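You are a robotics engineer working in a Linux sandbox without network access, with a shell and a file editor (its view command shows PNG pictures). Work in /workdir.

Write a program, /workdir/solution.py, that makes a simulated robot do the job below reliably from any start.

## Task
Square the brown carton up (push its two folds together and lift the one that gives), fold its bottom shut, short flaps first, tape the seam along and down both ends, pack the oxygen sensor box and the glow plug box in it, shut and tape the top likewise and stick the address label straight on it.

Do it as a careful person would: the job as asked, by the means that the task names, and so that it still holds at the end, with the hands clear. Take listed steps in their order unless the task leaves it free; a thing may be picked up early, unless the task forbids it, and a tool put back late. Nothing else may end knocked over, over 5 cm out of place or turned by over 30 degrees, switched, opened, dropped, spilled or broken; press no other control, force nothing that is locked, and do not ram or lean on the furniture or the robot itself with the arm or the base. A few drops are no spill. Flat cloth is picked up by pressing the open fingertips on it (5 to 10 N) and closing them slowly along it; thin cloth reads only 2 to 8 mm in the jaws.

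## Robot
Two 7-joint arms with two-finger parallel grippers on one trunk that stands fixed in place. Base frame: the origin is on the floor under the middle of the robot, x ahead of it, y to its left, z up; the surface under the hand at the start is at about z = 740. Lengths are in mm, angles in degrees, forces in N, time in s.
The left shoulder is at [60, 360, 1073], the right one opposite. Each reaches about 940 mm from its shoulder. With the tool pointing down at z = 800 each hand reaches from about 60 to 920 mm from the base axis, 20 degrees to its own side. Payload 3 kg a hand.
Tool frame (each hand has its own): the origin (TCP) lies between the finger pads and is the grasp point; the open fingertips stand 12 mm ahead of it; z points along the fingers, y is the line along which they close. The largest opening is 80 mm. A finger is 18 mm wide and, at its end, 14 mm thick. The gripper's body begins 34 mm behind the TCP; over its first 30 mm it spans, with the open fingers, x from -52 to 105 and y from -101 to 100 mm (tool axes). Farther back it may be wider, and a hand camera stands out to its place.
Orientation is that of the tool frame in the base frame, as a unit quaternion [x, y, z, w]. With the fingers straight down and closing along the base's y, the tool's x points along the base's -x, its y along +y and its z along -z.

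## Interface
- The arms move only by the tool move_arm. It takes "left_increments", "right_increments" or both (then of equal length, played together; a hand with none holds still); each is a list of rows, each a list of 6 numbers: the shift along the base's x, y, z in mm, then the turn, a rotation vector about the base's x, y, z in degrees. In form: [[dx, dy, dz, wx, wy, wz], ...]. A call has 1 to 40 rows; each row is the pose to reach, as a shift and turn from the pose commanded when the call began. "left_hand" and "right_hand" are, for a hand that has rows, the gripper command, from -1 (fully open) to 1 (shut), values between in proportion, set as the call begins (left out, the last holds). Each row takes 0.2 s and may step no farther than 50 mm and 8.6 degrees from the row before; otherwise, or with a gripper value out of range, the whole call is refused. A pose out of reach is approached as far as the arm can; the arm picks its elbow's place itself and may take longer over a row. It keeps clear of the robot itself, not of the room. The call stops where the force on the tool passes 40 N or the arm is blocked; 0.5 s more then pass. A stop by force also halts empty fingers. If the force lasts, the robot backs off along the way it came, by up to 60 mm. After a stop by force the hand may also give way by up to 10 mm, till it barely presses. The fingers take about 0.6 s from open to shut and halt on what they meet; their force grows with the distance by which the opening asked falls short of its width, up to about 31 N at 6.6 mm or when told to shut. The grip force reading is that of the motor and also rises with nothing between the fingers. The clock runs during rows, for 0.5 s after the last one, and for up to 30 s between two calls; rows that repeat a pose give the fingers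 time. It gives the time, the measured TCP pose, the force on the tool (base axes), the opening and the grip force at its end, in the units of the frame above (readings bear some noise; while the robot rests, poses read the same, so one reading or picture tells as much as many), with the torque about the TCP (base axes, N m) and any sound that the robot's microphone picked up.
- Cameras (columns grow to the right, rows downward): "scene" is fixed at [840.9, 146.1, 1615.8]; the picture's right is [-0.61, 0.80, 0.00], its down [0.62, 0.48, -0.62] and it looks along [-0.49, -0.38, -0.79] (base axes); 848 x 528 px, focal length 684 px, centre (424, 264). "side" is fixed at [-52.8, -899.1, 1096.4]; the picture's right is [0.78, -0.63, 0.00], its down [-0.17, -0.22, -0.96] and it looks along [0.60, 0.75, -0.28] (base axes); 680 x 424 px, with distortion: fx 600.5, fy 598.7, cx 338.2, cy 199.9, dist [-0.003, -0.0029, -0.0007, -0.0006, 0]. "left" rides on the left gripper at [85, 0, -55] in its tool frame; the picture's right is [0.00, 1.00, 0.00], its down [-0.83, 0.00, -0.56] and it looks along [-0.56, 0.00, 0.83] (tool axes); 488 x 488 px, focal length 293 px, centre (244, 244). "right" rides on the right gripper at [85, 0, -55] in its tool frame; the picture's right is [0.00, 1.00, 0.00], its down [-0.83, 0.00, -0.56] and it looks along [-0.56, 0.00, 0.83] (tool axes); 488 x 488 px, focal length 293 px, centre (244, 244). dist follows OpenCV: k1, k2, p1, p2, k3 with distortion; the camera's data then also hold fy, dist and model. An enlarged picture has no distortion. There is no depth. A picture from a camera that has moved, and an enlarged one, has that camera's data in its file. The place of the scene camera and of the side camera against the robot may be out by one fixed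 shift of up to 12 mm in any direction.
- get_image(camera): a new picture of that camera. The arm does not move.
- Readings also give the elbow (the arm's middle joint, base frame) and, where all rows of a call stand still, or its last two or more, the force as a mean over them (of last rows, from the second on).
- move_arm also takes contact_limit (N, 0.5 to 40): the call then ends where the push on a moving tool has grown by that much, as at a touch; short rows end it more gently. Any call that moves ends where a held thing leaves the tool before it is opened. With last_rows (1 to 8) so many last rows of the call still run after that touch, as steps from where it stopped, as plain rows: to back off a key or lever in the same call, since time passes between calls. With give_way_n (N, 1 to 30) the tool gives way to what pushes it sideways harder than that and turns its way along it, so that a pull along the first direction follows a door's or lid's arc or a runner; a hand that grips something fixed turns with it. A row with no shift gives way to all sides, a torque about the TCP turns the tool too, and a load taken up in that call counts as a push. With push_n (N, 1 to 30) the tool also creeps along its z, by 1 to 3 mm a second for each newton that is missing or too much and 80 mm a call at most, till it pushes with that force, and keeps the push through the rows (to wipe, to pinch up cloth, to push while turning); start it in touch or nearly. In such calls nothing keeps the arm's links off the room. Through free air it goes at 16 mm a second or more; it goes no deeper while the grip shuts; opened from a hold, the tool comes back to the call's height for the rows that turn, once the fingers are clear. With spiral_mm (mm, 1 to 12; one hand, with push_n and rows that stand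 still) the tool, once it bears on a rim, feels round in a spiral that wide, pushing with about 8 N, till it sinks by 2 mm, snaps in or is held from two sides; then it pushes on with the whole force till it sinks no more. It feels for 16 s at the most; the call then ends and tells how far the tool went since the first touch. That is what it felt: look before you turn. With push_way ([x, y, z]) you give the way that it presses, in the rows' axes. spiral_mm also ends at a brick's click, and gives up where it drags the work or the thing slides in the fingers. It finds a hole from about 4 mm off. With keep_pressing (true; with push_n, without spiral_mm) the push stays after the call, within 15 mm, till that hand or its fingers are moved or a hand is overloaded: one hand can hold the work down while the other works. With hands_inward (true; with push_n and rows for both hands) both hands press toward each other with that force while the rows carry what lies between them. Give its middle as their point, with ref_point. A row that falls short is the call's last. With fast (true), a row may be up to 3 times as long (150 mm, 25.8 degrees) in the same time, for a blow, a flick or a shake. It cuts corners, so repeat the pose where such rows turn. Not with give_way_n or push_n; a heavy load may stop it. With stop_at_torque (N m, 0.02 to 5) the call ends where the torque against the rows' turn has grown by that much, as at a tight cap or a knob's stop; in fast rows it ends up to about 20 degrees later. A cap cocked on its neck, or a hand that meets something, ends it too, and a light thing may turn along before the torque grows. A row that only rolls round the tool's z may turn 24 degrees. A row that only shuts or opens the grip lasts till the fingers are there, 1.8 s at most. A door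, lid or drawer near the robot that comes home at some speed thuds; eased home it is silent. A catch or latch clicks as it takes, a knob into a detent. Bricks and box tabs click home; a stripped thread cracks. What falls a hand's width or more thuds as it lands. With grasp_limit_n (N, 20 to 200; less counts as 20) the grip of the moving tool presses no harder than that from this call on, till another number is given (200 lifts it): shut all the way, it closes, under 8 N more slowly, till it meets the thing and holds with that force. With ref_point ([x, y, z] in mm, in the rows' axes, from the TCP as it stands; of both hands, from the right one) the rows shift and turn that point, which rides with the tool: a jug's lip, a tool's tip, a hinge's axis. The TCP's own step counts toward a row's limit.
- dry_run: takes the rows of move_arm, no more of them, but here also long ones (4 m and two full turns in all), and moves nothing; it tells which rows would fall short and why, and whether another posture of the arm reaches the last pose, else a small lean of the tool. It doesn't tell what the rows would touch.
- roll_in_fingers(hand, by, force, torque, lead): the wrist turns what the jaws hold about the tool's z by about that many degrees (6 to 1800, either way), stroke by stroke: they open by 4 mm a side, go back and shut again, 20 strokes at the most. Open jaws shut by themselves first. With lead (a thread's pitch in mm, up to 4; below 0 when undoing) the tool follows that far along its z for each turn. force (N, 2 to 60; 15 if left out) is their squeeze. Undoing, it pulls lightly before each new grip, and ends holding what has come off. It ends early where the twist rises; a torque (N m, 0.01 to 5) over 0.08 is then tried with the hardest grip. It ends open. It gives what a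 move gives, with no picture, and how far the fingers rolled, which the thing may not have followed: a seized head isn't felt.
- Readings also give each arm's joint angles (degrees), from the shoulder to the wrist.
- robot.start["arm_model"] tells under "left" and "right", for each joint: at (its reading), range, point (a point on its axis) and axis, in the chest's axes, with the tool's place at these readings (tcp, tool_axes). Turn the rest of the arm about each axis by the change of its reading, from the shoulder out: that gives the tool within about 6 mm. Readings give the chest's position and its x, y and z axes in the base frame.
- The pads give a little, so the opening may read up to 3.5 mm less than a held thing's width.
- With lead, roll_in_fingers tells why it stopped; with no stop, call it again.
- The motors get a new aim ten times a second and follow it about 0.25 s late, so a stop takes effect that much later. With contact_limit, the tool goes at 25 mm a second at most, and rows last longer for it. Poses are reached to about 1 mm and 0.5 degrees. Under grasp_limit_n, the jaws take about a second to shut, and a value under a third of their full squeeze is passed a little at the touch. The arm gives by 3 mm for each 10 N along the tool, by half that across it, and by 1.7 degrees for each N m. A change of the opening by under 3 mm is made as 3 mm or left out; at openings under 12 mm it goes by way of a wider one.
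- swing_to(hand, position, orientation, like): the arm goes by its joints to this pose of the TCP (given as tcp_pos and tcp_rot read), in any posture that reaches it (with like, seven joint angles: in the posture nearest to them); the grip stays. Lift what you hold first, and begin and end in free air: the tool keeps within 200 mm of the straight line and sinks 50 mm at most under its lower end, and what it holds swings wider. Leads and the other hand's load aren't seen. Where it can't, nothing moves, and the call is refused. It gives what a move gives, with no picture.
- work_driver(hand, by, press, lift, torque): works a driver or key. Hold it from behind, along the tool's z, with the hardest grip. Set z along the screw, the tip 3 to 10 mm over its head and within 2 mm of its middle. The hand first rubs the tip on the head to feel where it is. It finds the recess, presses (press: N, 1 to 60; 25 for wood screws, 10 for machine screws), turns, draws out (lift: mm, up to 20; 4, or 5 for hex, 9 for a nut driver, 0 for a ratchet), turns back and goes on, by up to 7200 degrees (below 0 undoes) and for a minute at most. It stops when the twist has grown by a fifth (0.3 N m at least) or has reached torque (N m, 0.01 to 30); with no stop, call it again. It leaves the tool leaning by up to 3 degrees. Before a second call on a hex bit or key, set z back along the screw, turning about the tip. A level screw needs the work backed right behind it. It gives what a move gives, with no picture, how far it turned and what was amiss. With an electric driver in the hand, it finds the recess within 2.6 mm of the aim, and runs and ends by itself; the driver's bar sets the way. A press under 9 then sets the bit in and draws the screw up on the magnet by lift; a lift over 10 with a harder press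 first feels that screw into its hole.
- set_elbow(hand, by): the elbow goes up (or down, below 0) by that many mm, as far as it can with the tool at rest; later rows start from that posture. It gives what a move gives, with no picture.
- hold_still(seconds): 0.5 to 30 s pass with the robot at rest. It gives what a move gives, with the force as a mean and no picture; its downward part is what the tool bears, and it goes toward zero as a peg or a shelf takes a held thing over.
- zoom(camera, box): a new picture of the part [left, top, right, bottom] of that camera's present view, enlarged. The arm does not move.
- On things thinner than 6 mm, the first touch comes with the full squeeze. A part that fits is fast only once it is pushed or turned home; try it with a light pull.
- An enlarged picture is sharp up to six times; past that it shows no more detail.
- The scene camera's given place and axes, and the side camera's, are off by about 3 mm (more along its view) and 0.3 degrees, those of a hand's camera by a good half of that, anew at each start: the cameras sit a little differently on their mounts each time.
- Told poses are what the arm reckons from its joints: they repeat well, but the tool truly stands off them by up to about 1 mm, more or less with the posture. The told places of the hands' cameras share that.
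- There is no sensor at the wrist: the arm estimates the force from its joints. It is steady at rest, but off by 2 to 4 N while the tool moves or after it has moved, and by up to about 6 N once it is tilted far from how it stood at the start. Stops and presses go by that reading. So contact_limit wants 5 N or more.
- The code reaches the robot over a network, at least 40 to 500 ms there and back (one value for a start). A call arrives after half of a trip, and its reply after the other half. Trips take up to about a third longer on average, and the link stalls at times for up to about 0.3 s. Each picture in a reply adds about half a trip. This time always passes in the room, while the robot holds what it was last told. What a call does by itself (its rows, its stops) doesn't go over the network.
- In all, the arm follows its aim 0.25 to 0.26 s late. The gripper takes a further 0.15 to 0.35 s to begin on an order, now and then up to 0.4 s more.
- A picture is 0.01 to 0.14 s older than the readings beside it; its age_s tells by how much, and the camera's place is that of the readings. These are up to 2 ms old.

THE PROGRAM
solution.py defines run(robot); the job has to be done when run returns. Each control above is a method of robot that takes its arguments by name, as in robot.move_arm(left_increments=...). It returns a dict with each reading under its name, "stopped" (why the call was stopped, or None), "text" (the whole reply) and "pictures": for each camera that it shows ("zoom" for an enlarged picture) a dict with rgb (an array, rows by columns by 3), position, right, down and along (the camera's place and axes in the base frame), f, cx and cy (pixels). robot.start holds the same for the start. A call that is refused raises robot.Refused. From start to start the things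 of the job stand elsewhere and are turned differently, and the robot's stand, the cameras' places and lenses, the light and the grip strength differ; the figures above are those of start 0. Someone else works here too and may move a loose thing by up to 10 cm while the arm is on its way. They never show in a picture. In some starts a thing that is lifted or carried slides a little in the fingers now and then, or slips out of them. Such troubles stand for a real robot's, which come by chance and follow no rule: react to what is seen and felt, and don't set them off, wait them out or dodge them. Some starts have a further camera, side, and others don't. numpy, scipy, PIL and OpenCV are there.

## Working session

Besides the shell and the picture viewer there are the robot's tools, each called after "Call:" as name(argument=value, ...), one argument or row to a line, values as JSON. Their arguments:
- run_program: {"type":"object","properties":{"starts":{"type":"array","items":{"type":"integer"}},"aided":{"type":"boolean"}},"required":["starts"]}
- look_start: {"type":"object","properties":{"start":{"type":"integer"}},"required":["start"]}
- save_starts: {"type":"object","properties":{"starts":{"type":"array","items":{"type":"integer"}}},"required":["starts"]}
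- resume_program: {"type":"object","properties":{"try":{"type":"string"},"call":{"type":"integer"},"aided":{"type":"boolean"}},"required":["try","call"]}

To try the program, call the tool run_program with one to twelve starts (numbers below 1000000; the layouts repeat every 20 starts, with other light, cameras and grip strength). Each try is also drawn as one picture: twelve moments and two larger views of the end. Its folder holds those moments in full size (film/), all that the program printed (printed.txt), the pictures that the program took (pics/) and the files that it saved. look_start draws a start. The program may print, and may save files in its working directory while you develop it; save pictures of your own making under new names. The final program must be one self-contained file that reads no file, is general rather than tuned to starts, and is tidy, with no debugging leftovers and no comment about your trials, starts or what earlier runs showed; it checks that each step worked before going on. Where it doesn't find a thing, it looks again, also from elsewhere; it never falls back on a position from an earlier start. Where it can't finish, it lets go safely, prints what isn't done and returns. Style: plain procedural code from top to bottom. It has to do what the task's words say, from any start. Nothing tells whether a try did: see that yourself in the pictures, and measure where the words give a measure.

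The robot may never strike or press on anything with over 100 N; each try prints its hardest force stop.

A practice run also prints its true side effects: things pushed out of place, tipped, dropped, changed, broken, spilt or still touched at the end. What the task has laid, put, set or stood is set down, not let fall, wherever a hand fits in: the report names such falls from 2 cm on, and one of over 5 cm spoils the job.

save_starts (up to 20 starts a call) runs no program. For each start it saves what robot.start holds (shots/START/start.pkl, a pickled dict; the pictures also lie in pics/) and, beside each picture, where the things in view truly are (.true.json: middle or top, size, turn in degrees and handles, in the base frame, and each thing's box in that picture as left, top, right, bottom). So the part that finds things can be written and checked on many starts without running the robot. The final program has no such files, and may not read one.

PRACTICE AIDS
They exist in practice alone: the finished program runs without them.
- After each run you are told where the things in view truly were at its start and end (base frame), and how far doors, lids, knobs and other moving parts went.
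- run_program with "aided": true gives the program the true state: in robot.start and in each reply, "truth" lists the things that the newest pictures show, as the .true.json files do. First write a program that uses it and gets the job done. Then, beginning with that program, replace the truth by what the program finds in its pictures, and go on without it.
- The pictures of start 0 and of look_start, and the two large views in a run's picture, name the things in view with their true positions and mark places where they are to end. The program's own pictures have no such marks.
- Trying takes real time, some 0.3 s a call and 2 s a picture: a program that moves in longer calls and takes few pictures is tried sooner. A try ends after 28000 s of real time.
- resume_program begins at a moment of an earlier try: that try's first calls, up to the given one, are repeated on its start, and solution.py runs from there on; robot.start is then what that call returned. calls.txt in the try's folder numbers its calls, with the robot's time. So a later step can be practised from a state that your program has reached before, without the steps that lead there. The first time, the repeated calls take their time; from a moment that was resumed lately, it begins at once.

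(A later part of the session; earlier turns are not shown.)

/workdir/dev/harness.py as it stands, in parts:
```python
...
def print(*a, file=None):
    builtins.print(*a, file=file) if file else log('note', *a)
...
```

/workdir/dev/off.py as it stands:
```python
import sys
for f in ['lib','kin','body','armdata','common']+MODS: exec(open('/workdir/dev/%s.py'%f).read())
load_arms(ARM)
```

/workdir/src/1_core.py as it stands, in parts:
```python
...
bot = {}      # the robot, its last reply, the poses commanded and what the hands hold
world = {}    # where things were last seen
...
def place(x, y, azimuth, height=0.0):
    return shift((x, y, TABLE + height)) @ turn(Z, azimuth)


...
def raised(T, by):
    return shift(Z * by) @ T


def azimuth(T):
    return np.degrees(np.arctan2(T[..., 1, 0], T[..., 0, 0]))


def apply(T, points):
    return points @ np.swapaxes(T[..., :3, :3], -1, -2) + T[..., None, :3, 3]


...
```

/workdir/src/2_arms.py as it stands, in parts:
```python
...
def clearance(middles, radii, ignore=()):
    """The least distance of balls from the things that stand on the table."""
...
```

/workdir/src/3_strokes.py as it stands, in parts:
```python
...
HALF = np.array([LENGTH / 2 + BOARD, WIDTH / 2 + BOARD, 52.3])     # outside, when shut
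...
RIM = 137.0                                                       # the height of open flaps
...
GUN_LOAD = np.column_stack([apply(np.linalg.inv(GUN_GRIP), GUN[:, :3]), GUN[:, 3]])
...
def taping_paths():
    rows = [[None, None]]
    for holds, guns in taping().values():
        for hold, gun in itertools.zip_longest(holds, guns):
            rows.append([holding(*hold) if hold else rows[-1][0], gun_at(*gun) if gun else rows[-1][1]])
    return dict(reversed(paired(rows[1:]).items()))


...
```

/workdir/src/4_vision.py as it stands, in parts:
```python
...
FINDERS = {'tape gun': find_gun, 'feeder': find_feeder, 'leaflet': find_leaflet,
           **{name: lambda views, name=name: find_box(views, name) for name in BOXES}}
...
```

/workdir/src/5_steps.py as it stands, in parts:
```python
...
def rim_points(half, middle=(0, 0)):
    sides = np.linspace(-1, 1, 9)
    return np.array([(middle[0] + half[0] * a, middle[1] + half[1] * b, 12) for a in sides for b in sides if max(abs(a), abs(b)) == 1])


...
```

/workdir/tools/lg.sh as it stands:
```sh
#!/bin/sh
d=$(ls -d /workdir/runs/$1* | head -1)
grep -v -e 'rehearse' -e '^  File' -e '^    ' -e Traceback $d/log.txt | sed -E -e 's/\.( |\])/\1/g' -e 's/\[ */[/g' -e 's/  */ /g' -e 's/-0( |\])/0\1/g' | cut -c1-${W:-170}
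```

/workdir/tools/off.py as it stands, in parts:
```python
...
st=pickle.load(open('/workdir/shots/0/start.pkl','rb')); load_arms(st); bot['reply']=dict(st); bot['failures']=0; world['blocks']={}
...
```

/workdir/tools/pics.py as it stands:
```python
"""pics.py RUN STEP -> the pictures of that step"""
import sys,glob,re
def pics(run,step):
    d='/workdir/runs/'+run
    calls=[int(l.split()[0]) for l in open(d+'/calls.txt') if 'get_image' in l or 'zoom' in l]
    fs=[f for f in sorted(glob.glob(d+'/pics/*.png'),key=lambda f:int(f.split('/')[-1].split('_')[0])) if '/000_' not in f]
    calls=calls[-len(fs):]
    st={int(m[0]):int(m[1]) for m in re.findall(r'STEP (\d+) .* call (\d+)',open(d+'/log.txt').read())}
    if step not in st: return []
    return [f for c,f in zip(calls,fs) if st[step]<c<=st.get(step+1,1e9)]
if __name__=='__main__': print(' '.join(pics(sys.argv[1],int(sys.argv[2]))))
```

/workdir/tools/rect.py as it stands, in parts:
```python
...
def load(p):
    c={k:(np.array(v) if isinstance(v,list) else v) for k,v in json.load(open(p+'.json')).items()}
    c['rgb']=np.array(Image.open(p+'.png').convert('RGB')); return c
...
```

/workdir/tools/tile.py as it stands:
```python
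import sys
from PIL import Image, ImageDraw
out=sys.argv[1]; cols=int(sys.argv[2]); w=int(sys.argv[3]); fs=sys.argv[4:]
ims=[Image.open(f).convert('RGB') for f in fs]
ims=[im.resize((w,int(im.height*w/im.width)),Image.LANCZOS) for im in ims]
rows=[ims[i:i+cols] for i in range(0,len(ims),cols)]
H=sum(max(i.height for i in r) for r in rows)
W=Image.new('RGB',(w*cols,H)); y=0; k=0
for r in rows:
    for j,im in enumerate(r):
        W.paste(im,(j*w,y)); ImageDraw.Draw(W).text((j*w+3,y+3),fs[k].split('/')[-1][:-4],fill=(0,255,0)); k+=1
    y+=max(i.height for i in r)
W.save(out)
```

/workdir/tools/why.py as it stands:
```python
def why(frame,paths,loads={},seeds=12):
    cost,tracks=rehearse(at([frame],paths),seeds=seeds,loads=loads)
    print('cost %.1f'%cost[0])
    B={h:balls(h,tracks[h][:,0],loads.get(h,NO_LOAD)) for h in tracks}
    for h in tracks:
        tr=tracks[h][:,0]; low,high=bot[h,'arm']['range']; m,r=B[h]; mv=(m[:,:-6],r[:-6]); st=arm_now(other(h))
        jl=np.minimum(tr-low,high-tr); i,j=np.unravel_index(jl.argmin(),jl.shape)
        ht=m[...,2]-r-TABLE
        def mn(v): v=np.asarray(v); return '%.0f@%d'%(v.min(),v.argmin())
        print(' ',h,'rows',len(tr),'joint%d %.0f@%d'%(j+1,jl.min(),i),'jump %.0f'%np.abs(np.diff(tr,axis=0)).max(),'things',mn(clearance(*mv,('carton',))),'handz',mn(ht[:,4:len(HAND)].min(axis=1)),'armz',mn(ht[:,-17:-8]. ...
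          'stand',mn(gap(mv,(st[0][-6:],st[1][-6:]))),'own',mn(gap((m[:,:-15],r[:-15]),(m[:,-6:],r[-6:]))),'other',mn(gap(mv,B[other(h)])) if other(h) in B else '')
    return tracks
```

Call:
run_program(
  starts=[4,5,9,10,12,14,16,19],
  aided=true,
)

```text
start 4: the program ran to its end; ended at 1320 s after 527 calls; force stops 1, the hardest at 56 N; side effects: none; picture: runs/104_start4/film.png
truly, at the start (base frame, mm): brown carton middle [370.0, -165.0, 742.0], turned -90.0 degrees; oxygen sensor box middle [310.0, 40.0, 760.0], turned -2.0 degrees; brown carton inside top [325.0, -165.0, 828.0], turned -90.0 degrees; glow plug box middle [283.0, 150.0, 757.0], turned -118.0 degrees; address label middle [485.0, 90.0, 815.0], turned -90.0 degrees; brown carton back top flap middle [464.0, -335.0, 752.0], turned to 0.0 degrees (shut 90.0, open 0.0); leaflet middle [769.0, -250.0, 873.0], turned -90.0 degrees; brown carton back wall middle [370.0, -335.0, 752.0], turned to 178.0 degrees (shut 90.0, open 0.0); red tape gun middle [384.0, -586.0, 769.0], turned 10.0 degrees; brown carton front top flap middle [464.0, -165.0, 742.0], turned to 0.0 degrees (shut 90.0, open 0.0); label feeder middle [511.0, 90.0, 777.0], turned -90.0 degrees; brown carton left top flap middle [460.0, -130.0, 749.0], turned to 0.0 degrees (shut 90.0, open 0.0); brown carton back bottom flap middle [276.0, -335.0, 752.0], turned to 0.0 degrees (shut 90.0, open 0.0); brown carton left wall middle [370.0, -130.0, 749.0], turned to 2.0 degrees (shut 90.0, open 0.0); brown carton front bottom flap middle [276.0, -165.0, 742.0], turned to 0.0 degrees (shut 90.0, open 0.0)
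truly, at the end (base frame, mm): brown carton middle [432.0, -139.0, 792.0], turned 36.0 degrees; oxygen sensor box middle [478.0, -204.0, 764.0], turned 126.0 degrees; brown carton inside top [483.0, -209.0, 748.0], turned 36.0 degrees; glow plug box middle [490.0, -214.0, 801.0], turned -54.0 degrees; address label middle [513.0, -241.0, 845.0], turned -52.0 degrees; red tape gun middle [386.0, -586.0, 769.0], turned 11.0 degrees
truly, parts that move: brown carton back top flap turns from 90 (shut) to 0 (open) degrees: 0 at the start, -12 to 90.6 on the way, 90.5 at the end; brown carton back wall turns from 90 (shut) to 0 (open) degrees: 178 at the start, 45 to 178 on the way, 91 at the end; brown carton front top flap turns from 90 (shut) to 0 (open) degrees: 0 at the start, -12.7 to 90.6 on the way, 90.6 at the end; brown carton left top flap turns from 90 (shut) to 0 (open) degrees: 0 at the start, 0 to 172 on the way, 97.6 at the end; brown carton back bottom flap turns from 90 (shut) to 0 (open) degrees: 0 at the start, -12 to 90.6 on the way, 90.1 at the end; brown carton left wall turns from 90 (shut) to 0 (open) degrees: 2 at the start, 2 to 135 on the way, 89 at the end; brown carton front bottom flap turns from 90 (shut) to 0 (open) degrees: 0 at the start, -12.1 to 90.6 on the way, 90.1 at the end; brown carton left bottom flap turns from 90 (shut) to 0 (open) degrees: 0 at the start, 0 to 172 on the way, 93.5 at the end
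DONE to 18 call 525 MB 379 cpu 188

start 5: the program ran to its end; ended at 1044 s after 497 calls; force stops 0; side effects: order plugs is still touched; picture: runs/104_start5/film.png
truly, at the start (base frame, mm): brown carton middle [447.0, -182.0, 742.0], turned -97.0 degrees; oxygen sensor box middle [285.0, 34.0, 760.0], turned 179.0 degrees; brown carton inside top [402.0, -176.0, 828.0], turned -97.0 degrees; glow plug box middle [319.0, 108.0, 757.0], turned -166.0 degrees; address label middle [485.0, 40.0, 815.0], turned -90.0 degrees; label feeder middle [511.0, 40.0, 777.0], turned -90.0 degrees; brown carton back top flap middle [519.0, -362.0, 752.0], turned to 0.0 degrees (shut 90.0, open 0.0); brown carton back wall middle [425.0, -350.0, 752.0], turned to 178.0 degrees (shut 90.0, open 0.0); brown carton right top flap middle [510.0, -396.0, 745.0], turned to -0.0 degrees (shut 90.0, open 0.0); brown carton right wall middle [421.0, -385.0, 745.0], turned to 2.0 degrees (shut 90.0, open 0.0); brown carton back bottom flap middle [332.0, -338.0, 752.0], turned to 0.0 degrees (shut 90.0, open 0.0); leaflet middle [769.0, -300.0, 873.0], turned -90.0 degrees; brown carton front top flap middle [540.0, -193.0, 742.0], turned to 0.0 degrees (shut 90.0, open 0.0); brown carton right bottom flap middle [332.0, -374.0, 745.0], turned to -0.0 degrees (shut 90.0, open 0.0); brown carton left top flap middle [540.0, -158.0, 749.0], turned to 0.0 degrees (shut 90.0, open 0.0); brown carton left wall middle [451.0, -147.0, 749.0], turned to 2.0 degrees (shut 90.0, open 0.0)
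truly, at the end (base frame, mm): brown carton middle [430.0, -192.0, 792.0], turned 52.0 degrees; oxygen sensor box middle [285.0, 34.0, 760.0], turned 179.0 degrees; brown carton inside top [498.0, -246.0, 748.0], turned 52.0 degrees; glow plug box middle [318.0, 113.0, 757.0], turned -166.0 degrees; address label middle [485.0, 40.0, 815.0], turned -90.0 degrees; label feeder middle [511.0, 40.0, 777.0], turned -90.0 degrees; brown carton front top flap middle [424.0, -187.0, 885.0], turned to -11.4 degrees (shut 90.0, open 0.0); brown carton front bottom flap middle [464.0, -219.0, 742.0], turned to 90.3 degrees (shut 90.0, open 0.0); brown carton right wall middle [576.0, -148.0, 792.0], turned to 87.8 degrees (shut 90.0, open 0.0); brown carton right bottom flap middle [550.0, -182.0, 748.0], turned to 93.2 degrees (shut 90.0, open 0.0); brown carton right top flap middle [576.0, -147.0, 882.0], turned to -0.4 degrees (shut 90.0, open 0.0); brown carton left bottom flap middle [450.0, -304.0, 748.0], turned to 92.5 degrees (shut 90.0, open 0.0); brown carton back top flap middle [577.0, -300.0, 885.0], turned to -11.8 degrees (shut 90.0, open 0.0); brown carton back bottom flap middle [537.0, -268.0, 742.0], turned to 90.3 degrees (shut 90.0, open 0.0); brown carton left top flap middle [425.0, -339.0, 882.0], turned to -0.0 degrees (shut 90.0, open 0.0); brown carton left wall middle [425.0, -339.0, 792.0], turned to 87.8 degrees (shut 90.0, open 0.0)
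truly, parts that move: brown carton back top flap turns from 90 (shut) to 0 (open) degrees: 0 at the start, -12.3 to 1.5 on the way, -11.8 at the end; brown carton back wall turns from 90 (shut) to 0 (open) degrees: 178 at the start, 45 to 178 on the way, 92.2 at the end; brown carton right top flap turns from 90 (shut) to 0 (open) degrees: -0 at the start, -0.4 to -0 on the way, -0.4 at the end; brown carton right wall turns from 90 (shut) to 0 (open) degrees: 2 at the start, 2 to 135 on the way, 87.8 at the end; brown carton back bottom flap turns from 90 (shut) to 0 (open) degrees: 0 at the start, -11.8 to 90.5 on the way, 90.3 at the end; brown carton front top flap turns from 90 (shut) to 0 (open) degrees: 0 at the start, -12.3 to 3.6 on the way, -11.4 at the end; brown carton right bottom flap turns from 90 (shut) to 0 (open) degrees: -0 at the start, -0 to 172 on the way, 93.2 at the end; brown carton left top flap turns from 90 (shut) to 0 (open) degrees: 0 at the start, 0 to 0 on the way, -0 at the end
FAILED 10 pack the oxygen sensor box Trouble(Trouble('a hand met something in its way'))

start 9: the program ran to its end; ended at 1193 s after 542 calls; force stops 0; side effects: none; picture: runs/104_start9/film.png
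truly, at the start (base frame, mm): oxygen sensor box middle [407.0, 32.0, 760.0], turned 18.0 degrees; brown carton inside top [361.0, -188.0, 828.0], turned -69.0 degrees; glow plug box middle [496.0, 181.0, 757.0], turned 22.0 degrees; address label middle [650.0, 31.0, 815.0], turned -98.0 degrees; brown carton back wall middle [465.0, -329.0, 752.0], turned to 178.0 degrees (shut 90.0, open 0.0); brown carton right wall middle [478.0, -362.0, 745.0], turned to 2.0 degrees (shut 90.0, open 0.0); brown carton back top flap middle [552.0, -295.0, 752.0], turned to 0.0 degrees (shut 90.0, open 0.0); label feeder middle [676.0, 27.0, 777.0], turned -98.0 degrees; brown carton right top flap middle [561.0, -329.0, 745.0], turned to -0.0 degrees (shut 90.0, open 0.0); brown carton back bottom flap middle [378.0, -364.0, 752.0], turned to 0.0 degrees (shut 90.0, open 0.0); brown carton right bottom flap middle [394.0, -395.0, 745.0], turned to -0.0 degrees (shut 90.0, open 0.0); red tape gun middle [506.0, -531.0, 769.0], turned 11.0 degrees; brown carton front top flap middle [490.0, -137.0, 742.0], turned to 0.0 degrees (shut 90.0, open 0.0); brown carton front bottom flap middle [315.0, -206.0, 742.0], turned to 0.0 degrees (shut 90.0, open 0.0); brown carton left wall middle [390.0, -139.0, 749.0], turned to 2.0 degrees (shut 90.0, open 0.0); brown carton left top flap middle [474.0, -106.0, 749.0], turned to 0.0 degrees (shut 90.0, open 0.0)
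truly, at the end (base frame, mm): brown carton middle [517.0, -144.0, 792.0], turned 26.0 degrees; oxygen sensor box middle [559.0, -230.0, 764.0], turned -64.0 degrees; brown carton inside top [555.0, -222.0, 748.0], turned 26.0 degrees; glow plug box middle [555.0, -217.0, 801.0], turned -64.0 degrees; address label middle [581.0, -257.0, 845.0], turned -64.0 degrees; red tape gun middle [506.0, -532.0, 769.0], turned 12.0 degrees
truly, parts that move: brown carton back wall turns from 90 (shut) to 0 (open) degrees: 178 at the start, 45 to 178 on the way, 90.8 at the end; brown carton right wall turns from 90 (shut) to 0 (open) degrees: 2 at the start, 2 to 135 on the way, 89.2 at the end; brown carton back top flap turns from 90 (shut) to 0 (open) degrees: 0 at the start, -12.7 to 90.6 on the way, 90.5 at the end; brown carton right top flap turns from 90 (shut) to 0 (open) degrees: -0 at the start, -0 to 172 on the way, 96.6 at the end; brown carton back bottom flap turns from 90 (shut) to 0 (open) degrees: 0 at the start, -11.8 to 90.6 on the way, 90.1 at the end; brown carton right bottom flap turns from 90 (shut) to 0 (open) degrees: -0 at the start, -0 to 172 on the way, 92.6 at the end; brown carton front top flap turns from 90 (shut) to 0 (open) degrees: 0 at the start, -12.2 to 90.6 on the way, 90.6 at the end; brown carton front bottom flap turns from 90 (shut) to 0 (open) degrees: 0 at the start, -12.5 to 90.6 on the way, 90.1 at the end
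DONE to 18 call 542 MB 379 cpu 197

start 10: the program ran to its end; ended at 889 s after 469 calls; force stops 0; side effects: none; picture: runs/104_start10/film.png
truly, at the start (base frame, mm): oxygen sensor box middle [509.0, 26.0, 760.0], turned -41.0 degrees; brown carton inside top [406.0, -203.0, 828.0], turned -67.0 degrees; glow plug box middle [555.0, 184.0, 757.0], turned -22.0 degrees; address label middle [698.0, -22.0, 815.0], turned -112.0 degrees; brown carton back wall middle [515.0, -342.0, 752.0], turned to 178.0 degrees (shut 90.0, open 0.0); brown carton back bottom flap middle [429.0, -379.0, 752.0], turned to 0.0 degrees (shut 90.0, open 0.0); brown carton right wall middle [529.0, -374.0, 745.0], turned to 2.0 degrees (shut 90.0, open 0.0); brown carton right bottom flap middle [446.0, -410.0, 745.0], turned to -0.0 degrees (shut 90.0, open 0.0); brown carton back top flap middle [601.0, -304.0, 752.0], turned to 0.0 degrees (shut 90.0, open 0.0); brown carton front bottom flap middle [361.0, -223.0, 742.0], turned to 0.0 degrees (shut 90.0, open 0.0); brown carton right top flap middle [611.0, -338.0, 745.0], turned to -0.0 degrees (shut 90.0, open 0.0); brown carton left wall middle [433.0, -154.0, 749.0], turned to 2.0 degrees (shut 90.0, open 0.0); brown carton left bottom flap middle [351.0, -189.0, 749.0], turned to 0.0 degrees (shut 90.0, open 0.0); brown carton front top flap middle [534.0, -148.0, 742.0], turned to 0.0 degrees (shut 90.0, open 0.0); brown carton left top flap middle [516.0, -118.0, 749.0], turned to 0.0 degrees (shut 90.0, open 0.0); label feeder middle [722.0, -32.0, 777.0], turned -112.0 degrees
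truly, at the end (base frame, mm): brown carton middle [440.0, -217.0, 864.0], turned -90.0 degrees; oxygen sensor box middle [513.0, 29.0, 760.0], turned -37.0 degrees; brown carton inside top [485.0, -303.0, 860.0], turned -90.0 degrees; glow plug box middle [555.0, 184.0, 757.0], turned -22.0 degrees; address label middle [698.0, -22.0, 815.0], turned -112.0 degrees; brown carton right wall middle [440.0, -309.0, 985.0], turned to 87.7 degrees (shut 90.0, open 0.0); brown carton right top flap middle [350.0, -309.0, 985.0], turned to -0.0 degrees (shut 90.0, open 0.0); brown carton right bottom flap middle [483.0, -308.0, 942.0], turned to 94.8 degrees (shut 90.0, open 0.0); brown carton back wall middle [441.0, -391.0, 863.0], turned to 92.3 degrees (shut 90.0, open 0.0); brown carton front bottom flap middle [491.0, -260.0, 862.0], turned to 90.4 degrees (shut 90.0, open 0.0); brown carton front top flap middle [346.0, -216.0, 864.0], turned to -1.4 degrees (shut 90.0, open 0.0); brown carton back bottom flap middle [491.0, -347.0, 865.0], turned to 90.4 degrees (shut 90.0, open 0.0); brown carton back top flap middle [347.0, -390.0, 863.0], turned to 0.7 degrees (shut 90.0, open 0.0)
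truly, parts that move: brown carton back wall turns from 90 (shut) to 0 (open) degrees: 178 at the start, 45 to 178 on the way, 92.3 at the end; brown carton back bottom flap turns from 90 (shut) to 0 (open) degrees: 0 at the start, -12.2 to 90.4 on the way, 90.4 at the end; brown carton right wall turns from 90 (shut) to 0 (open) degrees: 2 at the start, 2 to 135 on the way, 87.7 at the end; brown carton right bottom flap turns from 90 (shut) to 0 (open) degrees: -0 at the start, -0 to 172 on the way, 94.8 at the end; brown carton back top flap turns from 90 (shut) to 0 (open) degrees: 0 at the start, 0 to 6.9 on the way, 0.7 at the end; brown carton front bottom flap turns from 90 (shut) to 0 (open) degrees: 0 at the start, -15 to 90.4 on the way, 90.4 at the end; brown carton right top flap turns from 90 (shut) to 0 (open) degrees: -0 at the start, -0 to -0 on the way, -0 at the end; brown carton left wall turns from 90 (shut) to 0 (open) degrees: 2 at the start, 2 to 135 on the way, 87.7 at the end
FAILED 8 set it upright Trouble(Trouble('no way for the arm: it found no way there; nothing moved'))

start 12: the program ran to its end; ended at 1040 s after 441 calls; force stops 0; side effects: none; picture: runs/104_start12/film.png
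truly, at the start (base frame, mm): oxygen sensor box middle [313.0, -8.0, 760.0], turned -40.0 degrees; brown carton inside top [332.0, -262.0, 828.0], turned -83.0 degrees; glow plug box middle [445.0, 140.0, 757.0], turned -141.0 degrees; address label middle [548.0, -33.0, 815.0], turned -73.0 degrees; label feeder middle [573.0, -26.0, 777.0], turned -73.0 degrees; brown carton back top flap middle [489.0, -414.0, 752.0], turned to 0.0 degrees (shut 90.0, open 0.0); brown carton back wall middle [396.0, -425.0, 752.0], turned to 178.0 degrees (shut 90.0, open 0.0); brown carton right top flap middle [490.0, -449.0, 745.0], turned to -0.0 degrees (shut 90.0, open 0.0); brown carton right wall middle [400.0, -460.0, 745.0], turned to 2.0 degrees (shut 90.0, open 0.0); brown carton front top flap middle [469.0, -245.0, 742.0], turned to 0.0 degrees (shut 90.0, open 0.0); brown carton left top flap middle [461.0, -211.0, 749.0], turned to 0.0 degrees (shut 90.0, open 0.0); brown carton left wall middle [372.0, -221.0, 749.0], turned to 2.0 degrees (shut 90.0, open 0.0); brown carton back bottom flap middle [303.0, -436.0, 752.0], turned to 0.0 degrees (shut 90.0, open 0.0); brown carton right bottom flap middle [311.0, -470.0, 745.0], turned to -0.0 degrees (shut 90.0, open 0.0); brown carton front bottom flap middle [283.0, -267.0, 742.0], turned to 0.0 degrees (shut 90.0, open 0.0); brown carton left bottom flap middle [283.0, -232.0, 749.0], turned to 0.0 degrees (shut 90.0, open 0.0)
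truly, at the end (base frame, mm): brown carton middle [427.0, -230.0, 864.0], turned -95.0 degrees; oxygen sensor box middle [313.0, -8.0, 760.0], turned -40.0 degrees; brown carton inside top [464.0, -320.0, 862.0], turned -95.0 degrees; glow plug box middle [445.0, 140.0, 757.0], turned -141.0 degrees; address label middle [548.0, -33.0, 815.0], turned -73.0 degrees; brown carton right top flap middle [330.0, -310.0, 985.0], turned to 0.0 degrees (shut 90.0, open 0.0); brown carton right wall middle [419.0, -318.0, 985.0], turned to 89.0 degrees (shut 90.0, open 0.0); brown carton front top flap middle [334.0, -221.0, 864.0], turned to -0.6 degrees (shut 90.0, open 0.0); brown carton right bottom flap middle [461.0, -322.0, 942.0], turned to 96.3 degrees (shut 90.0, open 0.0); brown carton back top flap middle [319.0, -394.0, 863.0], turned to 0.6 degrees (shut 90.0, open 0.0); brown carton back wall middle [412.0, -403.0, 863.0], turned to 91.0 degrees (shut 90.0, open 0.0); brown carton front bottom flap middle [474.0, -277.0, 863.0], turned to 90.5 degrees (shut 90.0, open 0.0); brown carton back bottom flap middle [466.0, -364.0, 864.0], turned to 90.5 degrees (shut 90.0, open 0.0); brown carton left top flap middle [330.0, -306.0, 742.0], turned to -0.0 degrees (shut 90.0, open 0.0); brown carton left bottom flap middle [462.0, -318.0, 785.0], turned to 96.3 degrees (shut 90.0, open 0.0); brown carton left wall middle [420.0, -314.0, 742.0], turned to 89.0 degrees (shut 90.0, open 0.0)
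truly, parts that move: brown carton back top flap turns from 90 (shut) to 0 (open) degrees: 0 at the start, -0.3 to 10.7 on the way, 0.6 at the end; brown carton back wall turns from 90 (shut) to 0 (open) degrees: 178 at the start, 45 to 178 on the way, 91 at the end; brown carton right top flap turns from 90 (shut) to 0 (open) degrees: -0 at the start, -0 to -0 on the way, 0 at the end; brown carton right wall turns from 90 (shut) to 0 (open) degrees: 2 at the start, 2 to 135 on the way, 89 at the end; brown carton front top flap turns from 90 (shut) to 0 (open) degrees: 0 at the start, -2 to 1.7 on the way, -0.6 at the end; brown carton left top flap turns from 90 (shut) to 0 (open) degrees: 0 at the start, 0 to 0 on the way, -0 at the end; brown carton left wall turns from 90 (shut) to 0 (open) degrees: 2 at the start, 2 to 135 on the way, 89 at the end; brown carton back bottom flap turns from 90 (shut) to 0 (open) degrees: 0 at the start, -12.1 to 90.7 on the way, 90.5 at the end
FAILED 8 set it upright Trouble(Trouble('a pose was out of reach'))

start 14: the program ran to its end; ended at 1069 s after 477 calls; force stops 0; side effects: none; picture: runs/104_start14/film.png
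truly, at the start (base frame, mm): brown carton middle [619.0, -207.0, 742.0], turned -78.0 degrees; oxygen sensor box middle [654.0, 48.0, 760.0], turned -149.0 degrees; brown carton inside top [576.0, -217.0, 828.0], turned -78.0 degrees; glow plug box middle [631.0, 187.0, 757.0], turned -78.0 degrees; address label middle [863.0, -1.0, 815.0], turned -91.0 degrees; brown carton back bottom flap middle [563.0, -393.0, 752.0], turned to 0.0 degrees (shut 90.0, open 0.0); brown carton right bottom flap middle [574.0, -427.0, 745.0], turned to -0.0 degrees (shut 90.0, open 0.0); brown carton back wall middle [655.0, -373.0, 752.0], turned to 178.0 degrees (shut 90.0, open 0.0); brown carton right wall middle [662.0, -408.0, 745.0], turned to 2.0 degrees (shut 90.0, open 0.0); brown carton back top flap middle [747.0, -354.0, 752.0], turned to 0.0 degrees (shut 90.0, open 0.0); brown carton front bottom flap middle [528.0, -227.0, 742.0], turned to 0.0 degrees (shut 90.0, open 0.0); brown carton right top flap middle [750.0, -389.0, 745.0], turned to -0.0 degrees (shut 90.0, open 0.0); brown carton left bottom flap middle [524.0, -192.0, 749.0], turned to 0.0 degrees (shut 90.0, open 0.0); brown carton left wall middle [612.0, -173.0, 749.0], turned to 2.0 degrees (shut 90.0, open 0.0); red tape gun middle [743.0, -581.0, 769.0], turned 12.0 degrees; brown carton front top flap middle [711.0, -188.0, 742.0], turned to 0.0 degrees (shut 90.0, open 0.0)
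truly, at the end (base frame, mm): brown carton middle [587.0, -60.0, 792.0], turned 17.0 degrees; oxygen sensor box middle [614.0, -139.0, 764.0], turned 106.0 degrees; brown carton inside top [612.0, -144.0, 748.0], turned 17.0 degrees; glow plug box middle [608.0, -133.0, 801.0], turned 106.0 degrees; address label middle [624.0, -180.0, 845.0], turned -73.0 degrees
truly, parts that move: brown carton back bottom flap turns from 90 (shut) to 0 (open) degrees: 0 at the start, -11.7 to 90.6 on the way, 90 at the end; brown carton right bottom flap turns from 90 (shut) to 0 (open) degrees: -0 at the start, -0 to 172 on the way, 91.7 at the end; brown carton back wall turns from 90 (shut) to 0 (open) degrees: 178 at the start, 45 to 178 on the way, 89 at the end; brown carton right wall turns from 90 (shut) to 0 (open) degrees: 2 at the start, 2 to 135 on the way, 91 at the end; brown carton back top flap turns from 90 (shut) to 0 (open) degrees: 0 at the start, -12.3 to 90.5 on the way, 90.5 at the end; brown carton front bottom flap turns from 90 (shut) to 0 (open) degrees: 0 at the start, -11.4 to 90.5 on the way, 90 at the end; brown carton right top flap turns from 90 (shut) to 0 (open) degrees: -0 at the start, -0.1 to 172 on the way, 97.1 at the end; brown carton left bottom flap turns from 90 (shut) to 0 (open) degrees: 0 at the start, 0 to 172 on the way, 92.8 at the end
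DONE to 18 call 473 MB 375 cpu 146

start 16: the program ran to its end; ended at 998 s after 434 calls; force stops 0; side effects: none; picture: runs/104_start16/film.png
truly, at the start (base frame, mm): brown carton middle [421.0, -102.0, 742.0], turned -85.0 degrees; oxygen sensor box middle [357.0, 129.0, 760.0], turned -177.0 degrees; brown carton inside top [377.0, -106.0, 828.0], turned -85.0 degrees; glow plug box middle [296.0, 239.0, 757.0], turned 77.0 degrees; address label middle [485.0, 140.0, 815.0], turned -90.0 degrees; label feeder middle [511.0, 140.0, 777.0], turned -90.0 degrees; leaflet middle [769.0, -200.0, 873.0], turned -90.0 degrees; brown carton back top flap middle [531.0, -262.0, 752.0], turned to 0.0 degrees (shut 90.0, open 0.0); brown carton right top flap middle [530.0, -298.0, 745.0], turned to -0.0 degrees (shut 90.0, open 0.0); brown carton back wall middle [437.0, -271.0, 752.0], turned to 178.0 degrees (shut 90.0, open 0.0); brown carton right wall middle [441.0, -306.0, 745.0], turned to 2.0 degrees (shut 90.0, open 0.0); brown carton front top flap middle [515.0, -93.0, 742.0], turned to 0.0 degrees (shut 90.0, open 0.0); brown carton left top flap middle [507.0, -59.0, 749.0], turned to 0.0 degrees (shut 90.0, open 0.0); brown carton right bottom flap middle [351.0, -315.0, 745.0], turned to -0.0 degrees (shut 90.0, open 0.0); brown carton back bottom flap middle [344.0, -280.0, 752.0], turned to 0.0 degrees (shut 90.0, open 0.0); red tape gun middle [384.0, -536.0, 769.0], turned 10.0 degrees
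truly, at the end (base frame, mm): brown carton middle [432.0, -51.0, 792.0], turned 50.0 degrees; oxygen sensor box middle [512.0, -112.0, 764.0], turned 141.0 degrees; brown carton inside top [498.0, -107.0, 748.0], turned 50.0 degrees; glow plug box middle [296.0, 239.0, 757.0], turned 77.0 degrees; address label middle [485.0, 140.0, 815.0], turned -90.0 degrees; brown carton right top flap middle [577.0, -12.0, 882.0], turned to 0.0 degrees (shut 90.0, open 0.0); brown carton front top flap middle [425.0, -46.0, 885.0], turned to -11.3 degrees (shut 90.0, open 0.0); brown carton back top flap middle [574.0, -165.0, 885.0], turned to -11.4 degrees (shut 90.0, open 0.0); brown carton left top flap middle [422.0, -199.0, 882.0], turned to 0.0 degrees (shut 90.0, open 0.0); brown carton right wall middle [578.0, -12.0, 792.0], turned to 88.8 degrees (shut 90.0, open 0.0)
truly, parts that move: brown carton back top flap turns from 90 (shut) to 0 (open) degrees: 0 at the start, -11.6 to 2.1 on the way, -11.4 at the end; brown carton right top flap turns from 90 (shut) to 0 (open) degrees: -0 at the start, -0 to 0.1 on the way, 0 at the end; brown carton back wall turns from 90 (shut) to 0 (open) degrees: 178 at the start, 45 to 178 on the way, 91.2 at the end; brown carton right wall turns from 90 (shut) to 0 (open) degrees: 2 at the start, 2 to 135 on the way, 88.8 at the end; brown carton front top flap turns from 90 (shut) to 0 (open) degrees: 0 at the start, -11.6 to 8.9 on the way, -11.3 at the end; brown carton left top flap turns from 90 (shut) to 0 (open) degrees: 0 at the start, 0 to 0 on the way, 0 at the end; brown carton right bottom flap turns from 90 (shut) to 0 (open) degrees: -0 at the start, -0 to 172 on the way, 94.5 at the end; brown carton back bottom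 flap turns from 90 (shut) to 0 (open) degrees: 0 at the start, -12 to 90.6 on the way, 90.4 at the end
FAILED 11 pack the glow plug box Trouble(Trouble('the arms have no room for this'))

start 19: the program ran to its end; ended at 1242 s after 508 calls; force stops 0; side effects: none; picture: runs/104_start19/film.png
truly, at the start (base frame, mm): oxygen sensor box middle [317.0, -47.0, 760.0], turned 95.0 degrees; brown carton inside top [443.0, -221.0, 828.0], turned -107.0 degrees; glow plug box middle [367.0, 128.0, 757.0], turned -38.0 degrees; address label middle [523.0, 0.0, 815.0], turned -66.0 degrees; brown carton back top flap middle [527.0, -424.0, 752.0], turned to 0.0 degrees (shut 90.0, open 0.0); brown carton right top flap middle [513.0, -456.0, 745.0], turned to -0.0 degrees (shut 90.0, open 0.0); brown carton back wall middle [437.0, -396.0, 752.0], turned to 178.0 degrees (shut 90.0, open 0.0); brown carton front top flap middle [576.0, -261.0, 742.0], turned to 0.0 degrees (shut 90.0, open 0.0); brown carton left top flap middle [582.0, -226.0, 749.0], turned to 0.0 degrees (shut 90.0, open 0.0); brown carton right wall middle [426.0, -430.0, 745.0], turned to 2.0 degrees (shut 90.0, open 0.0); brown carton left wall middle [496.0, -200.0, 749.0], turned to 2.0 degrees (shut 90.0, open 0.0); leaflet middle [797.0, -480.0, 873.0], turned -86.0 degrees; brown carton back bottom flap middle [347.0, -369.0, 752.0], turned to 0.0 degrees (shut 90.0, open 0.0); label feeder middle [547.0, 11.0, 777.0], turned -66.0 degrees; brown carton right bottom flap middle [340.0, -404.0, 745.0], turned to -0.0 degrees (shut 90.0, open 0.0); brown carton front bottom flap middle [396.0, -207.0, 742.0], turned to 0.0 degrees (shut 90.0, open 0.0)
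truly, at the end (base frame, mm): brown carton middle [475.0, -158.0, 792.0], turned 32.0 degrees; oxygen sensor box middle [526.0, -239.0, 764.0], turned 123.0 degrees; brown carton inside top [521.0, -231.0, 748.0], turned 32.0 degrees; glow plug box middle [516.0, -221.0, 801.0], turned 122.0 degrees; address label middle [545.0, -264.0, 845.0], turned -59.0 degrees; brown carton back top flap middle [544.0, -268.0, 843.0], turned to 90.6 degrees (shut 90.0, open 0.0); brown carton left top flap middle [454.0, -273.0, 834.0], turned to 97.1 degrees (shut 90.0, open 0.0)
truly, parts that move: brown carton back top flap turns from 90 (shut) to 0 (open) degrees: 0 at the start, -12.3 to 90.7 on the way, 90.6 at the end; brown carton right top flap turns from 90 (shut) to 0 (open) degrees: -0 at the start, -0.3 to 171.1 on the way, 97.1 at the end; brown carton back wall turns from 90 (shut) to 0 (open) degrees: 178 at the start, 45 to 178 on the way, 90.3 at the end; brown carton front top flap turns from 90 (shut) to 0 (open) degrees: 0 at the start, -12.1 to 90.7 on the way, 90.6 at the end; brown carton left top flap turns from 90 (shut) to 0 (open) degrees: 0 at the start, 0 to 171 on the way, 97.1 at the end; brown carton right wall turns from 90 (shut) to 0 (open) degrees: 2 at the start, 2 to 135 on the way, 89.7 at the end; brown carton left wall turns from 90 (shut) to 0 (open) degrees: 2 at the start, 2 to 135 on the way, 89.7 at the end; brown carton back bottom flap turns from 90 (shut) to 0 (open) degrees: 0 at the start, -12.2 to 90.7 on the way, 90.2 at the end
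DONE to 18 call 506 MB 379 cpu 183
```

```bash
cd /workdir; for s in 4 5 9 10 12 14 16 19; do echo "== $s grip $(grep -o ', [0-9.]*)' runs/104_start$s/log.txt | head -1)"; W=400 tools/lg.sh 104_start$s | awk '/^STEP/{st=$2} /^note/&&!/direct room/&&!/label lies/{print st": "$0} /snap|thud/{s=s" "st":"$1} END{print "snaps",s}' | cut -c1-130 | uniq -c | sed 's/^ *//'; done
```

```text
== 4 grip , 34.8)
1 6: note taped True
1 10: note trouble: stopped in row 10 (left hand): the held thing left the tool; the commanded pose is now the measured one
1 10: note trouble: stopped in row 12 (left hand): the force on the tool passed its limit at 56 N (the readings are from after the s
1 14: note taped True
1 18: note label [3.5 -43.3 -0.5] [513.0, -241.0, 845.0] -52.0 true front [432.0, -139.0, 792.0] yaw 36.0 tilt 90 mid [484.5 -208 79
1 snaps  6:#194 10:#298 14:#458
== 5 grip , 23.8)
1 6: note trouble: stopped (right hand): the held thing left the tool; the commanded pose is now the measured one
1 6: note MOVED #198 red tape gun [343.0, -266.0, 1145.0] 31.0 -> [482.0, -592.0, 769.0] 37.0 0
1 6: note taped True
7 10: note trouble: a hand met something in its way
1 snaps  6:#193 6:#194
== 9 grip , 45.3)
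1 6: note taped True
1 10: note trouble: stopped in row 12 (left hand): the held thing left the tool; the commanded pose is now the measured one
1 14: note taped True
1 18: note label [6.2 -43.1 -0.1] [581.0, -257.0, 845.0] -64.0 true front [517.0, -144.0, 792.0] yaw 26.0 tilt 90 mid [556 -222 792]
1 snaps  6:#193 10:#297 14:#458
== 10 grip , 25.6)
1 5: note MOVED #130 oxygen sensor box [509.0, 26.0, 760.0] -41.0 -> [513.0, 29.0, 760.0] -37.0 0
1 6: note trouble: stopped in row 6 (right hand): the held thing left the tool; the commanded pose is now the measured one
1 6: note taped True
7 8: note trouble: no way for the arm: it found no way there; nothing moved
1 snaps  6:#223
== 12 grip , 21.6)
3 6: note taped False
1 6: note the tape may not cover all of the seam
7 8: note trouble: a pose was out of reach
1 snaps  6:#193 6:#250 6:#306
== 14 grip , 19.9)
1 6: note taped True
1 14: note taped True
1 18: note label [3.5 -39.1 -0.3] [624.0, -180.0, 845.0] -73.0 true front [587.0, -60.0, 792.0] yaw 17.0 tilt 90 mid [610.5 -144 792
1 snaps  6:#194 14:#403 14:#405
== 16 grip , 43.0)
1 6: note taped True
7 11: note trouble: the arms have no room for this
1 snaps  6:#195
== 19 grip , 30.7)
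1 6: note taped True
1 14: note taped True
1 18: note label [3.3 -40.2 -0.3] [545.0, -264.0, 845.0] -59.0 true front [475.0, -158.0, 792.0] yaw 32.0 tilt 90 mid [521 -231.5 79
1 snaps  6:#193 14:#420
```

```bash
cd /workdir && W=220 tools/lg.sh 104_start12 | sed -n '/STEP 5/,/STEP 7/p' | grep -v -e '^ fit' -e swing | sed -E 's/move_ //; s/L\[[^]]*\] F\[[^]]*\] o[0-9]+ //' | grep -e 'o2[0-9]\.' -e '^ tape [lr]' -e note -e carton -e place | cut -c1-130 | sed -n '1,3p;12,42p'; python3 tools/tile.py out/t.png 2 488 $(python3 tools/pics.py 104_start12 6 | tr ' ' '\n' | tail -2)
```

```text
 place [400 -193 43] 20s
 carton bottom up [395.3 -191.7 42.4] [92.4 88.7 -6.9 -5.3 0 ] true front [339.0, -128.0, 876.0] yaw -138.0 tilt 90 mid [397 -192.
 carton bottom up [394 -190.2 41.9] [89.2 95.8 53 55.5 0.5] true front [339.0, -126.0, 876.0] yaw -138.0 tilt 90 mid [396 -191.5 8
 #174 R[507 -91 1127] F[1 1 -3] o21.9 ([-0.3, 0.3, 0.0], 21.8) 
 #175 R[507 -91 1125] F[1 1 -3] o21.9 ([-0.4, 0.3, 0.0], 21.4) 
 #176 R[507 -92 1122] F[1 1 -3] o21.9 ([-0.4, 0.4, 0.0], 21.2) 
 #177 R[507 -91 1121] F[2 1 -3] o21.9 ([-0.4, 0.4, 0.0], 20.9) 
 #178 R[507 -91 1120] F[2 2 5] o21.9 ['heard: rip'] ([-0.5, 0.5, 0.0], 20.8) 
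 #179 R[484 -112 1119] F[2 0 4] o21.9 ['heard: rip'] ([-0.2, 0.5, -0.1], 21.2) 
 #180 R[461 -133 1116] F[2 0 7] o21.9 ['heard: rip'] ([-0.2, 0.6, -0.0], 21.0) gap40 
 #181 R[461 -134 1115] F[2 -1 4] o21.9 ([-0.3, 0.6, 0.0], 20.7) 
 #182 R[420 -170 1121] F[3 -1 11] o22.3 ['heard: rip'] ([-0.3, 0.5, -0.0], 21.3) 
 #183 R[372 -213 1123] F[2 0 11] o21.9 ['heard: rip, rip'] ([-0.2, 0.0, -0.2], 20.9) 
 #184 R[322 -258 1117] F[4 1 4] o21.9 ['heard: rip'] ([0.1, 0.0, 0.3], 21.0) 
 #185 R[322 -259 1117] F[4 2 4] o21.9 ([0.0, 0.1, 0.3], 20.9) gap21 
 #186 R[321 -259 1117] F[4 1 3] o21.9 ([-0.0, 0.0, 0.2], 21.0) gap22 
 #187 R[292 -285 1114] F[4 0 5] o22.1 ['heard: rip'] ([0.4, -0.0, 0.1], 21.2) 
 #188 R[262 -312 1111] F[2 0 5] o22.1 ['heard: rip'] ([0.0, -0.2, 0.0], 21.0) 
 #189 R[181 -387 1012] F[10 -4 -1] o25.3 ['the right upper arm leant on something, up to 11 N'] ([-0.3, 1.2, 0.8], 21.0) 
 #190 R[179 -385 974] F[1 0 -5] o25.7 ['the right upper arm leant on something, up to 15 N'] ([-0.2, 0.5, 0.0], 21.9) 
 #191 R[235 -335 1052] F[2 0 -6] o25.7 ([-0.3, 0.5, 0.2], 21.3) 
 #192 R[228 -342 1172] F[2 0 -4] o24.3 ([-0.2, 0.4, 0.2], 20.7) 
note direct room -4
 #195 R[434 -668 1001] F[1 0 -6] o21.9 ([0.0, 0.4, 0.0], 20.9) 
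 #196 R[433 -668 791] F[2 0 -4] o21.9 ([-0.1, 0.6, -0.2], 21.5) 
 #197 R[434 -668 771] F[0 2 -4] o21.9 ["stopped in row 10 (right hand): the force on the tool changed by as much as was asked; the
 carton bottom up [393.5 -190.6 41.9] [89.5 87.7 83.7 84.7 0.7] true front [339.0, -127.0, 876.0] yaw -138.0 tilt 90 mid [396 -192
 tape left 74 72 72 71 71 71 70 71 71 71 70 70 68 66 65 64 62 59 55 53 48 44 41
 tape right 8 7 11 17 23 27 33 37 41 45 47 50 51 54 57 58 62 61 65 67 67 68 70
 tape left 28 26 26 25 24 24
 tape right 0 0 1 0 0 1
note taped False
 #220 R[438 -667 771] F[2 0 2] o21.9 
 #221 R[438 -667 771] F[2 0 2] o21.9 
```

View /workdir/out/t.png

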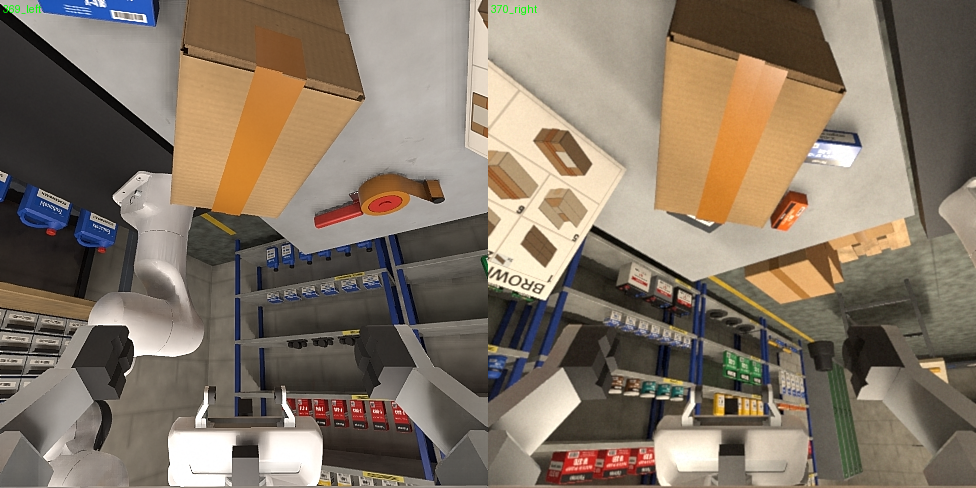

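```bash
cd /workdir && sed -n '/STEP 5/,/ place/p' runs/104_start12/log.txt | cut -c1-100; sed -n '/STEP 6/,/#170/p' runs/104_start12/log.txt | grep rehearse; cat > tools/st.py <<'EOF'
import sys; A=sys.argv[1:]; sys.argv=['x']
exec(open('/workdir/tools/off.py').read()); exec(open('/workdir/tools/why.py').read())
def state(run,k):
    b,w,n=pickle.load(open(glob.glob('/workdir/runs/%s/state%d.pkl'%(run,k))[0],'rb')); bot.update(b); world.clear(); world.update(w); bot['failures']=0
def fig(T): return np.r_[T[:2,3],azimuth(T)].round()
def scene():
    print('carton',fig(world['carton']),world['stance'],'edge',np.round(world['edge'],2),*[(k[:4],fig(world[k]).tolist()) for k in FINDERS if k in world])
EOF
cat > out/o53.py <<'EOF'
exec(open('/workdir/tools/st.py').read())
state('104_start12',5); scene()
for c in ((400,-193,43),(560,-200,19),(580,-225,15),(540,-225,19)):
    f=place(*c); print(c,'foot %.0f'%clearance(apply(f,rim_points(HALF))[None],0,('carton',))[0],end=' '); why(raised(f,RIM),taping_paths(),{'right':GUN_LOAD})
EOF
python3 out/o53.py
```

```text
STEP 5 fold the long bottom flaps call 120 t 289.8
  rehearse n700 best 39.3
  rehearse n37 best 0.3
  rehearse n37 best 0.3
  rehearse n28 best 38.2
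  rehearse n24 best 0.4
  rehearse n24 best 0.3
 place [ 400. -193.   43.] 20s
  rehearse n64 best 0.1
  rehearse n1 best 0.1
  rehearse n1 best 0.3
  rehearse n1 best 41.9
carton [ 481. -252.   50.] bottom up edge [180.   0.] ('tape', [471.0, -649.0, 4.0]) ('feed', [571.0, -27.0, 17.0]) ('leaf', [777.0, -375.0, -0.0]) ('oxyg', [311.0, -9.0, -40.0]) ('glow', [443.0, 139.0, 39.0])
(400, -193, 43) foot 36 cost 33.6
  right rows 45 joint4 15@39 jump 20 things 54@5 handz 139@38 armz 278@38 stand 510@20 own 19@36 other 9@0
  left rows 45 joint7 10@0 jump 17 things 81@19 handz 229@3 armz 344@3 stand 55@16 own 239@27 other 9@0
(560, -200, 19) foot -13 cost 3.4
  right rows 45 joint4 5@37 jump 20 things 39@5 handz 139@38 armz 275@38 stand 507@44 own 32@36 other 21@30
  left rows 45 joint7 34@3 jump 22 things 110@19 handz 229@3 armz 344@3 stand 218@3 own 287@19 other 21@30
(580, -225, 15) foot -18 cost 5.8
  right rows 45 joint4 6@37 jump 20 things 7@5 handz 139@38 armz 275@38 stand 484@44 own 29@37 other 21@30
  left rows 45 joint7 41@3 jump 20 things 109@32 handz 229@31 armz 344@31 stand 226@3 own 325@19 other 21@30
(540, -225, 19) foot 3 cost 14.9
  right rows 45 joint4 6@37 jump 20 things 45@5 handz 139@38 armz 275@38 stand 502@44 own 18@36 other 21@30
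  left rows 45 joint7 32@3 jump 22 things 111@19 handz 229@3 armz 344@3 stand 195@3 own 291@19 other 21@30
```

```bash
cd /workdir && for s in 4 5 9 10 12 14 16 19; do echo "== $s: $(grep -e '^ place' runs/104_start$s/log.txt | sed -E 's/ place \[ *//; s/\] [0-9]+s//; s/\. */,/g' | tr '\n' ' ')"; awk '/^STEP/{st=$2} /rehearse n1 best/{if($4>9)printf "%s:%s ",st,$4} /leant|touch|hit/{match($0,/\[.the [^]]*\]/); printf "\n  %s %s %s\n",st,$1,substr($0,RSTART,90)}' runs/104_start$s/log.txt | grep -v '^$' | head -5 | cut -c1-160; echo; done; grep -h leant runs/097*/log.txt | cut -c1-220
```

```text
== 4: 450,-155,105, 390,-242,75, 480,-167,55, 510,-130,31, 400,-118,-3, 500,-243,52, 480,-205,35, 485,4 -209,2   37,4 

== 5: 400,-205,105, 350,-268,69,5 490,-205,50, 510,-168,29, 410,-155,0, 500,-243,52, 

== 9: 390,-155,110,5 410,-180,80,5 409,1 -181,1   80,7 580,-180,19, 520,-230,5, 550,-218,53, 550,-217,23, 560,-230,30, 
1:17.7 

== 10: 450,-218,82,5 460,-180,80,5 460,6 -181,80,4 540,-168,25, 440,-305,0, 

== 12: 400,-255,92, 390,-305,65,5 480,-255,50, 400,-193,43, 420,-317,-5, 
6:41.9 
  6 #189 ['the right upper arm leant on something, up to 11 N'] ([-0.3, 1.2, 0.8], 21.0)  
  6 #190 ['the right upper arm leant on something, up to 15 N'] ([-0.2, 0.5, 0.0], 21.9)  
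6:41.6 
  6 #246 ['the right upper arm leant on something, up to 11 N'] ([-0.4, 1.0, 0.7], 21.5)  

== 14: 610,-205,77, 620,-168,80,5 620,-155,72, 600,-205,15, 600,5 -202,8   16,5 620,-155,72, 610,-143,17, 609,2 -142,4   17,1 
16:15.8 

== 16: 400,-105,107, 390,-205,80,5 391,6 -206,4   80,1 510,-118,33, 400,-118,-3, 500,-105,50, 
11:77.2 11:76.3 11:69.3 11:79.5 11:75.5 11:73.7 11:75.9 

== 19: 400,-280,92, 380,-292,67,5 490,-243,50, 580,-168,21, 580,-168,22, 530,-242,52, 520,-230,27, 520,-230,33, 

  #167 move_ L[ 425. -172.  941.] F[ 1.  1. 11.] o14 R[ 179. -400. 1012.] F[ 3. -1.  2.] o23.4 ['the right upper arm leant on something, up to 8 N', 'heard: snap, rip'] [-0.5  0.9  0.5]  
  #168 move_ L[ 425. -172.  941.] F[ 0.  2. 11.] o14 R[ 210. -378. 1044.] F[-2.  2. -2.] o23.4 ['the right upper arm leant on something, up to 6 N'] [-0.6 -0.1 -0.2]  
```

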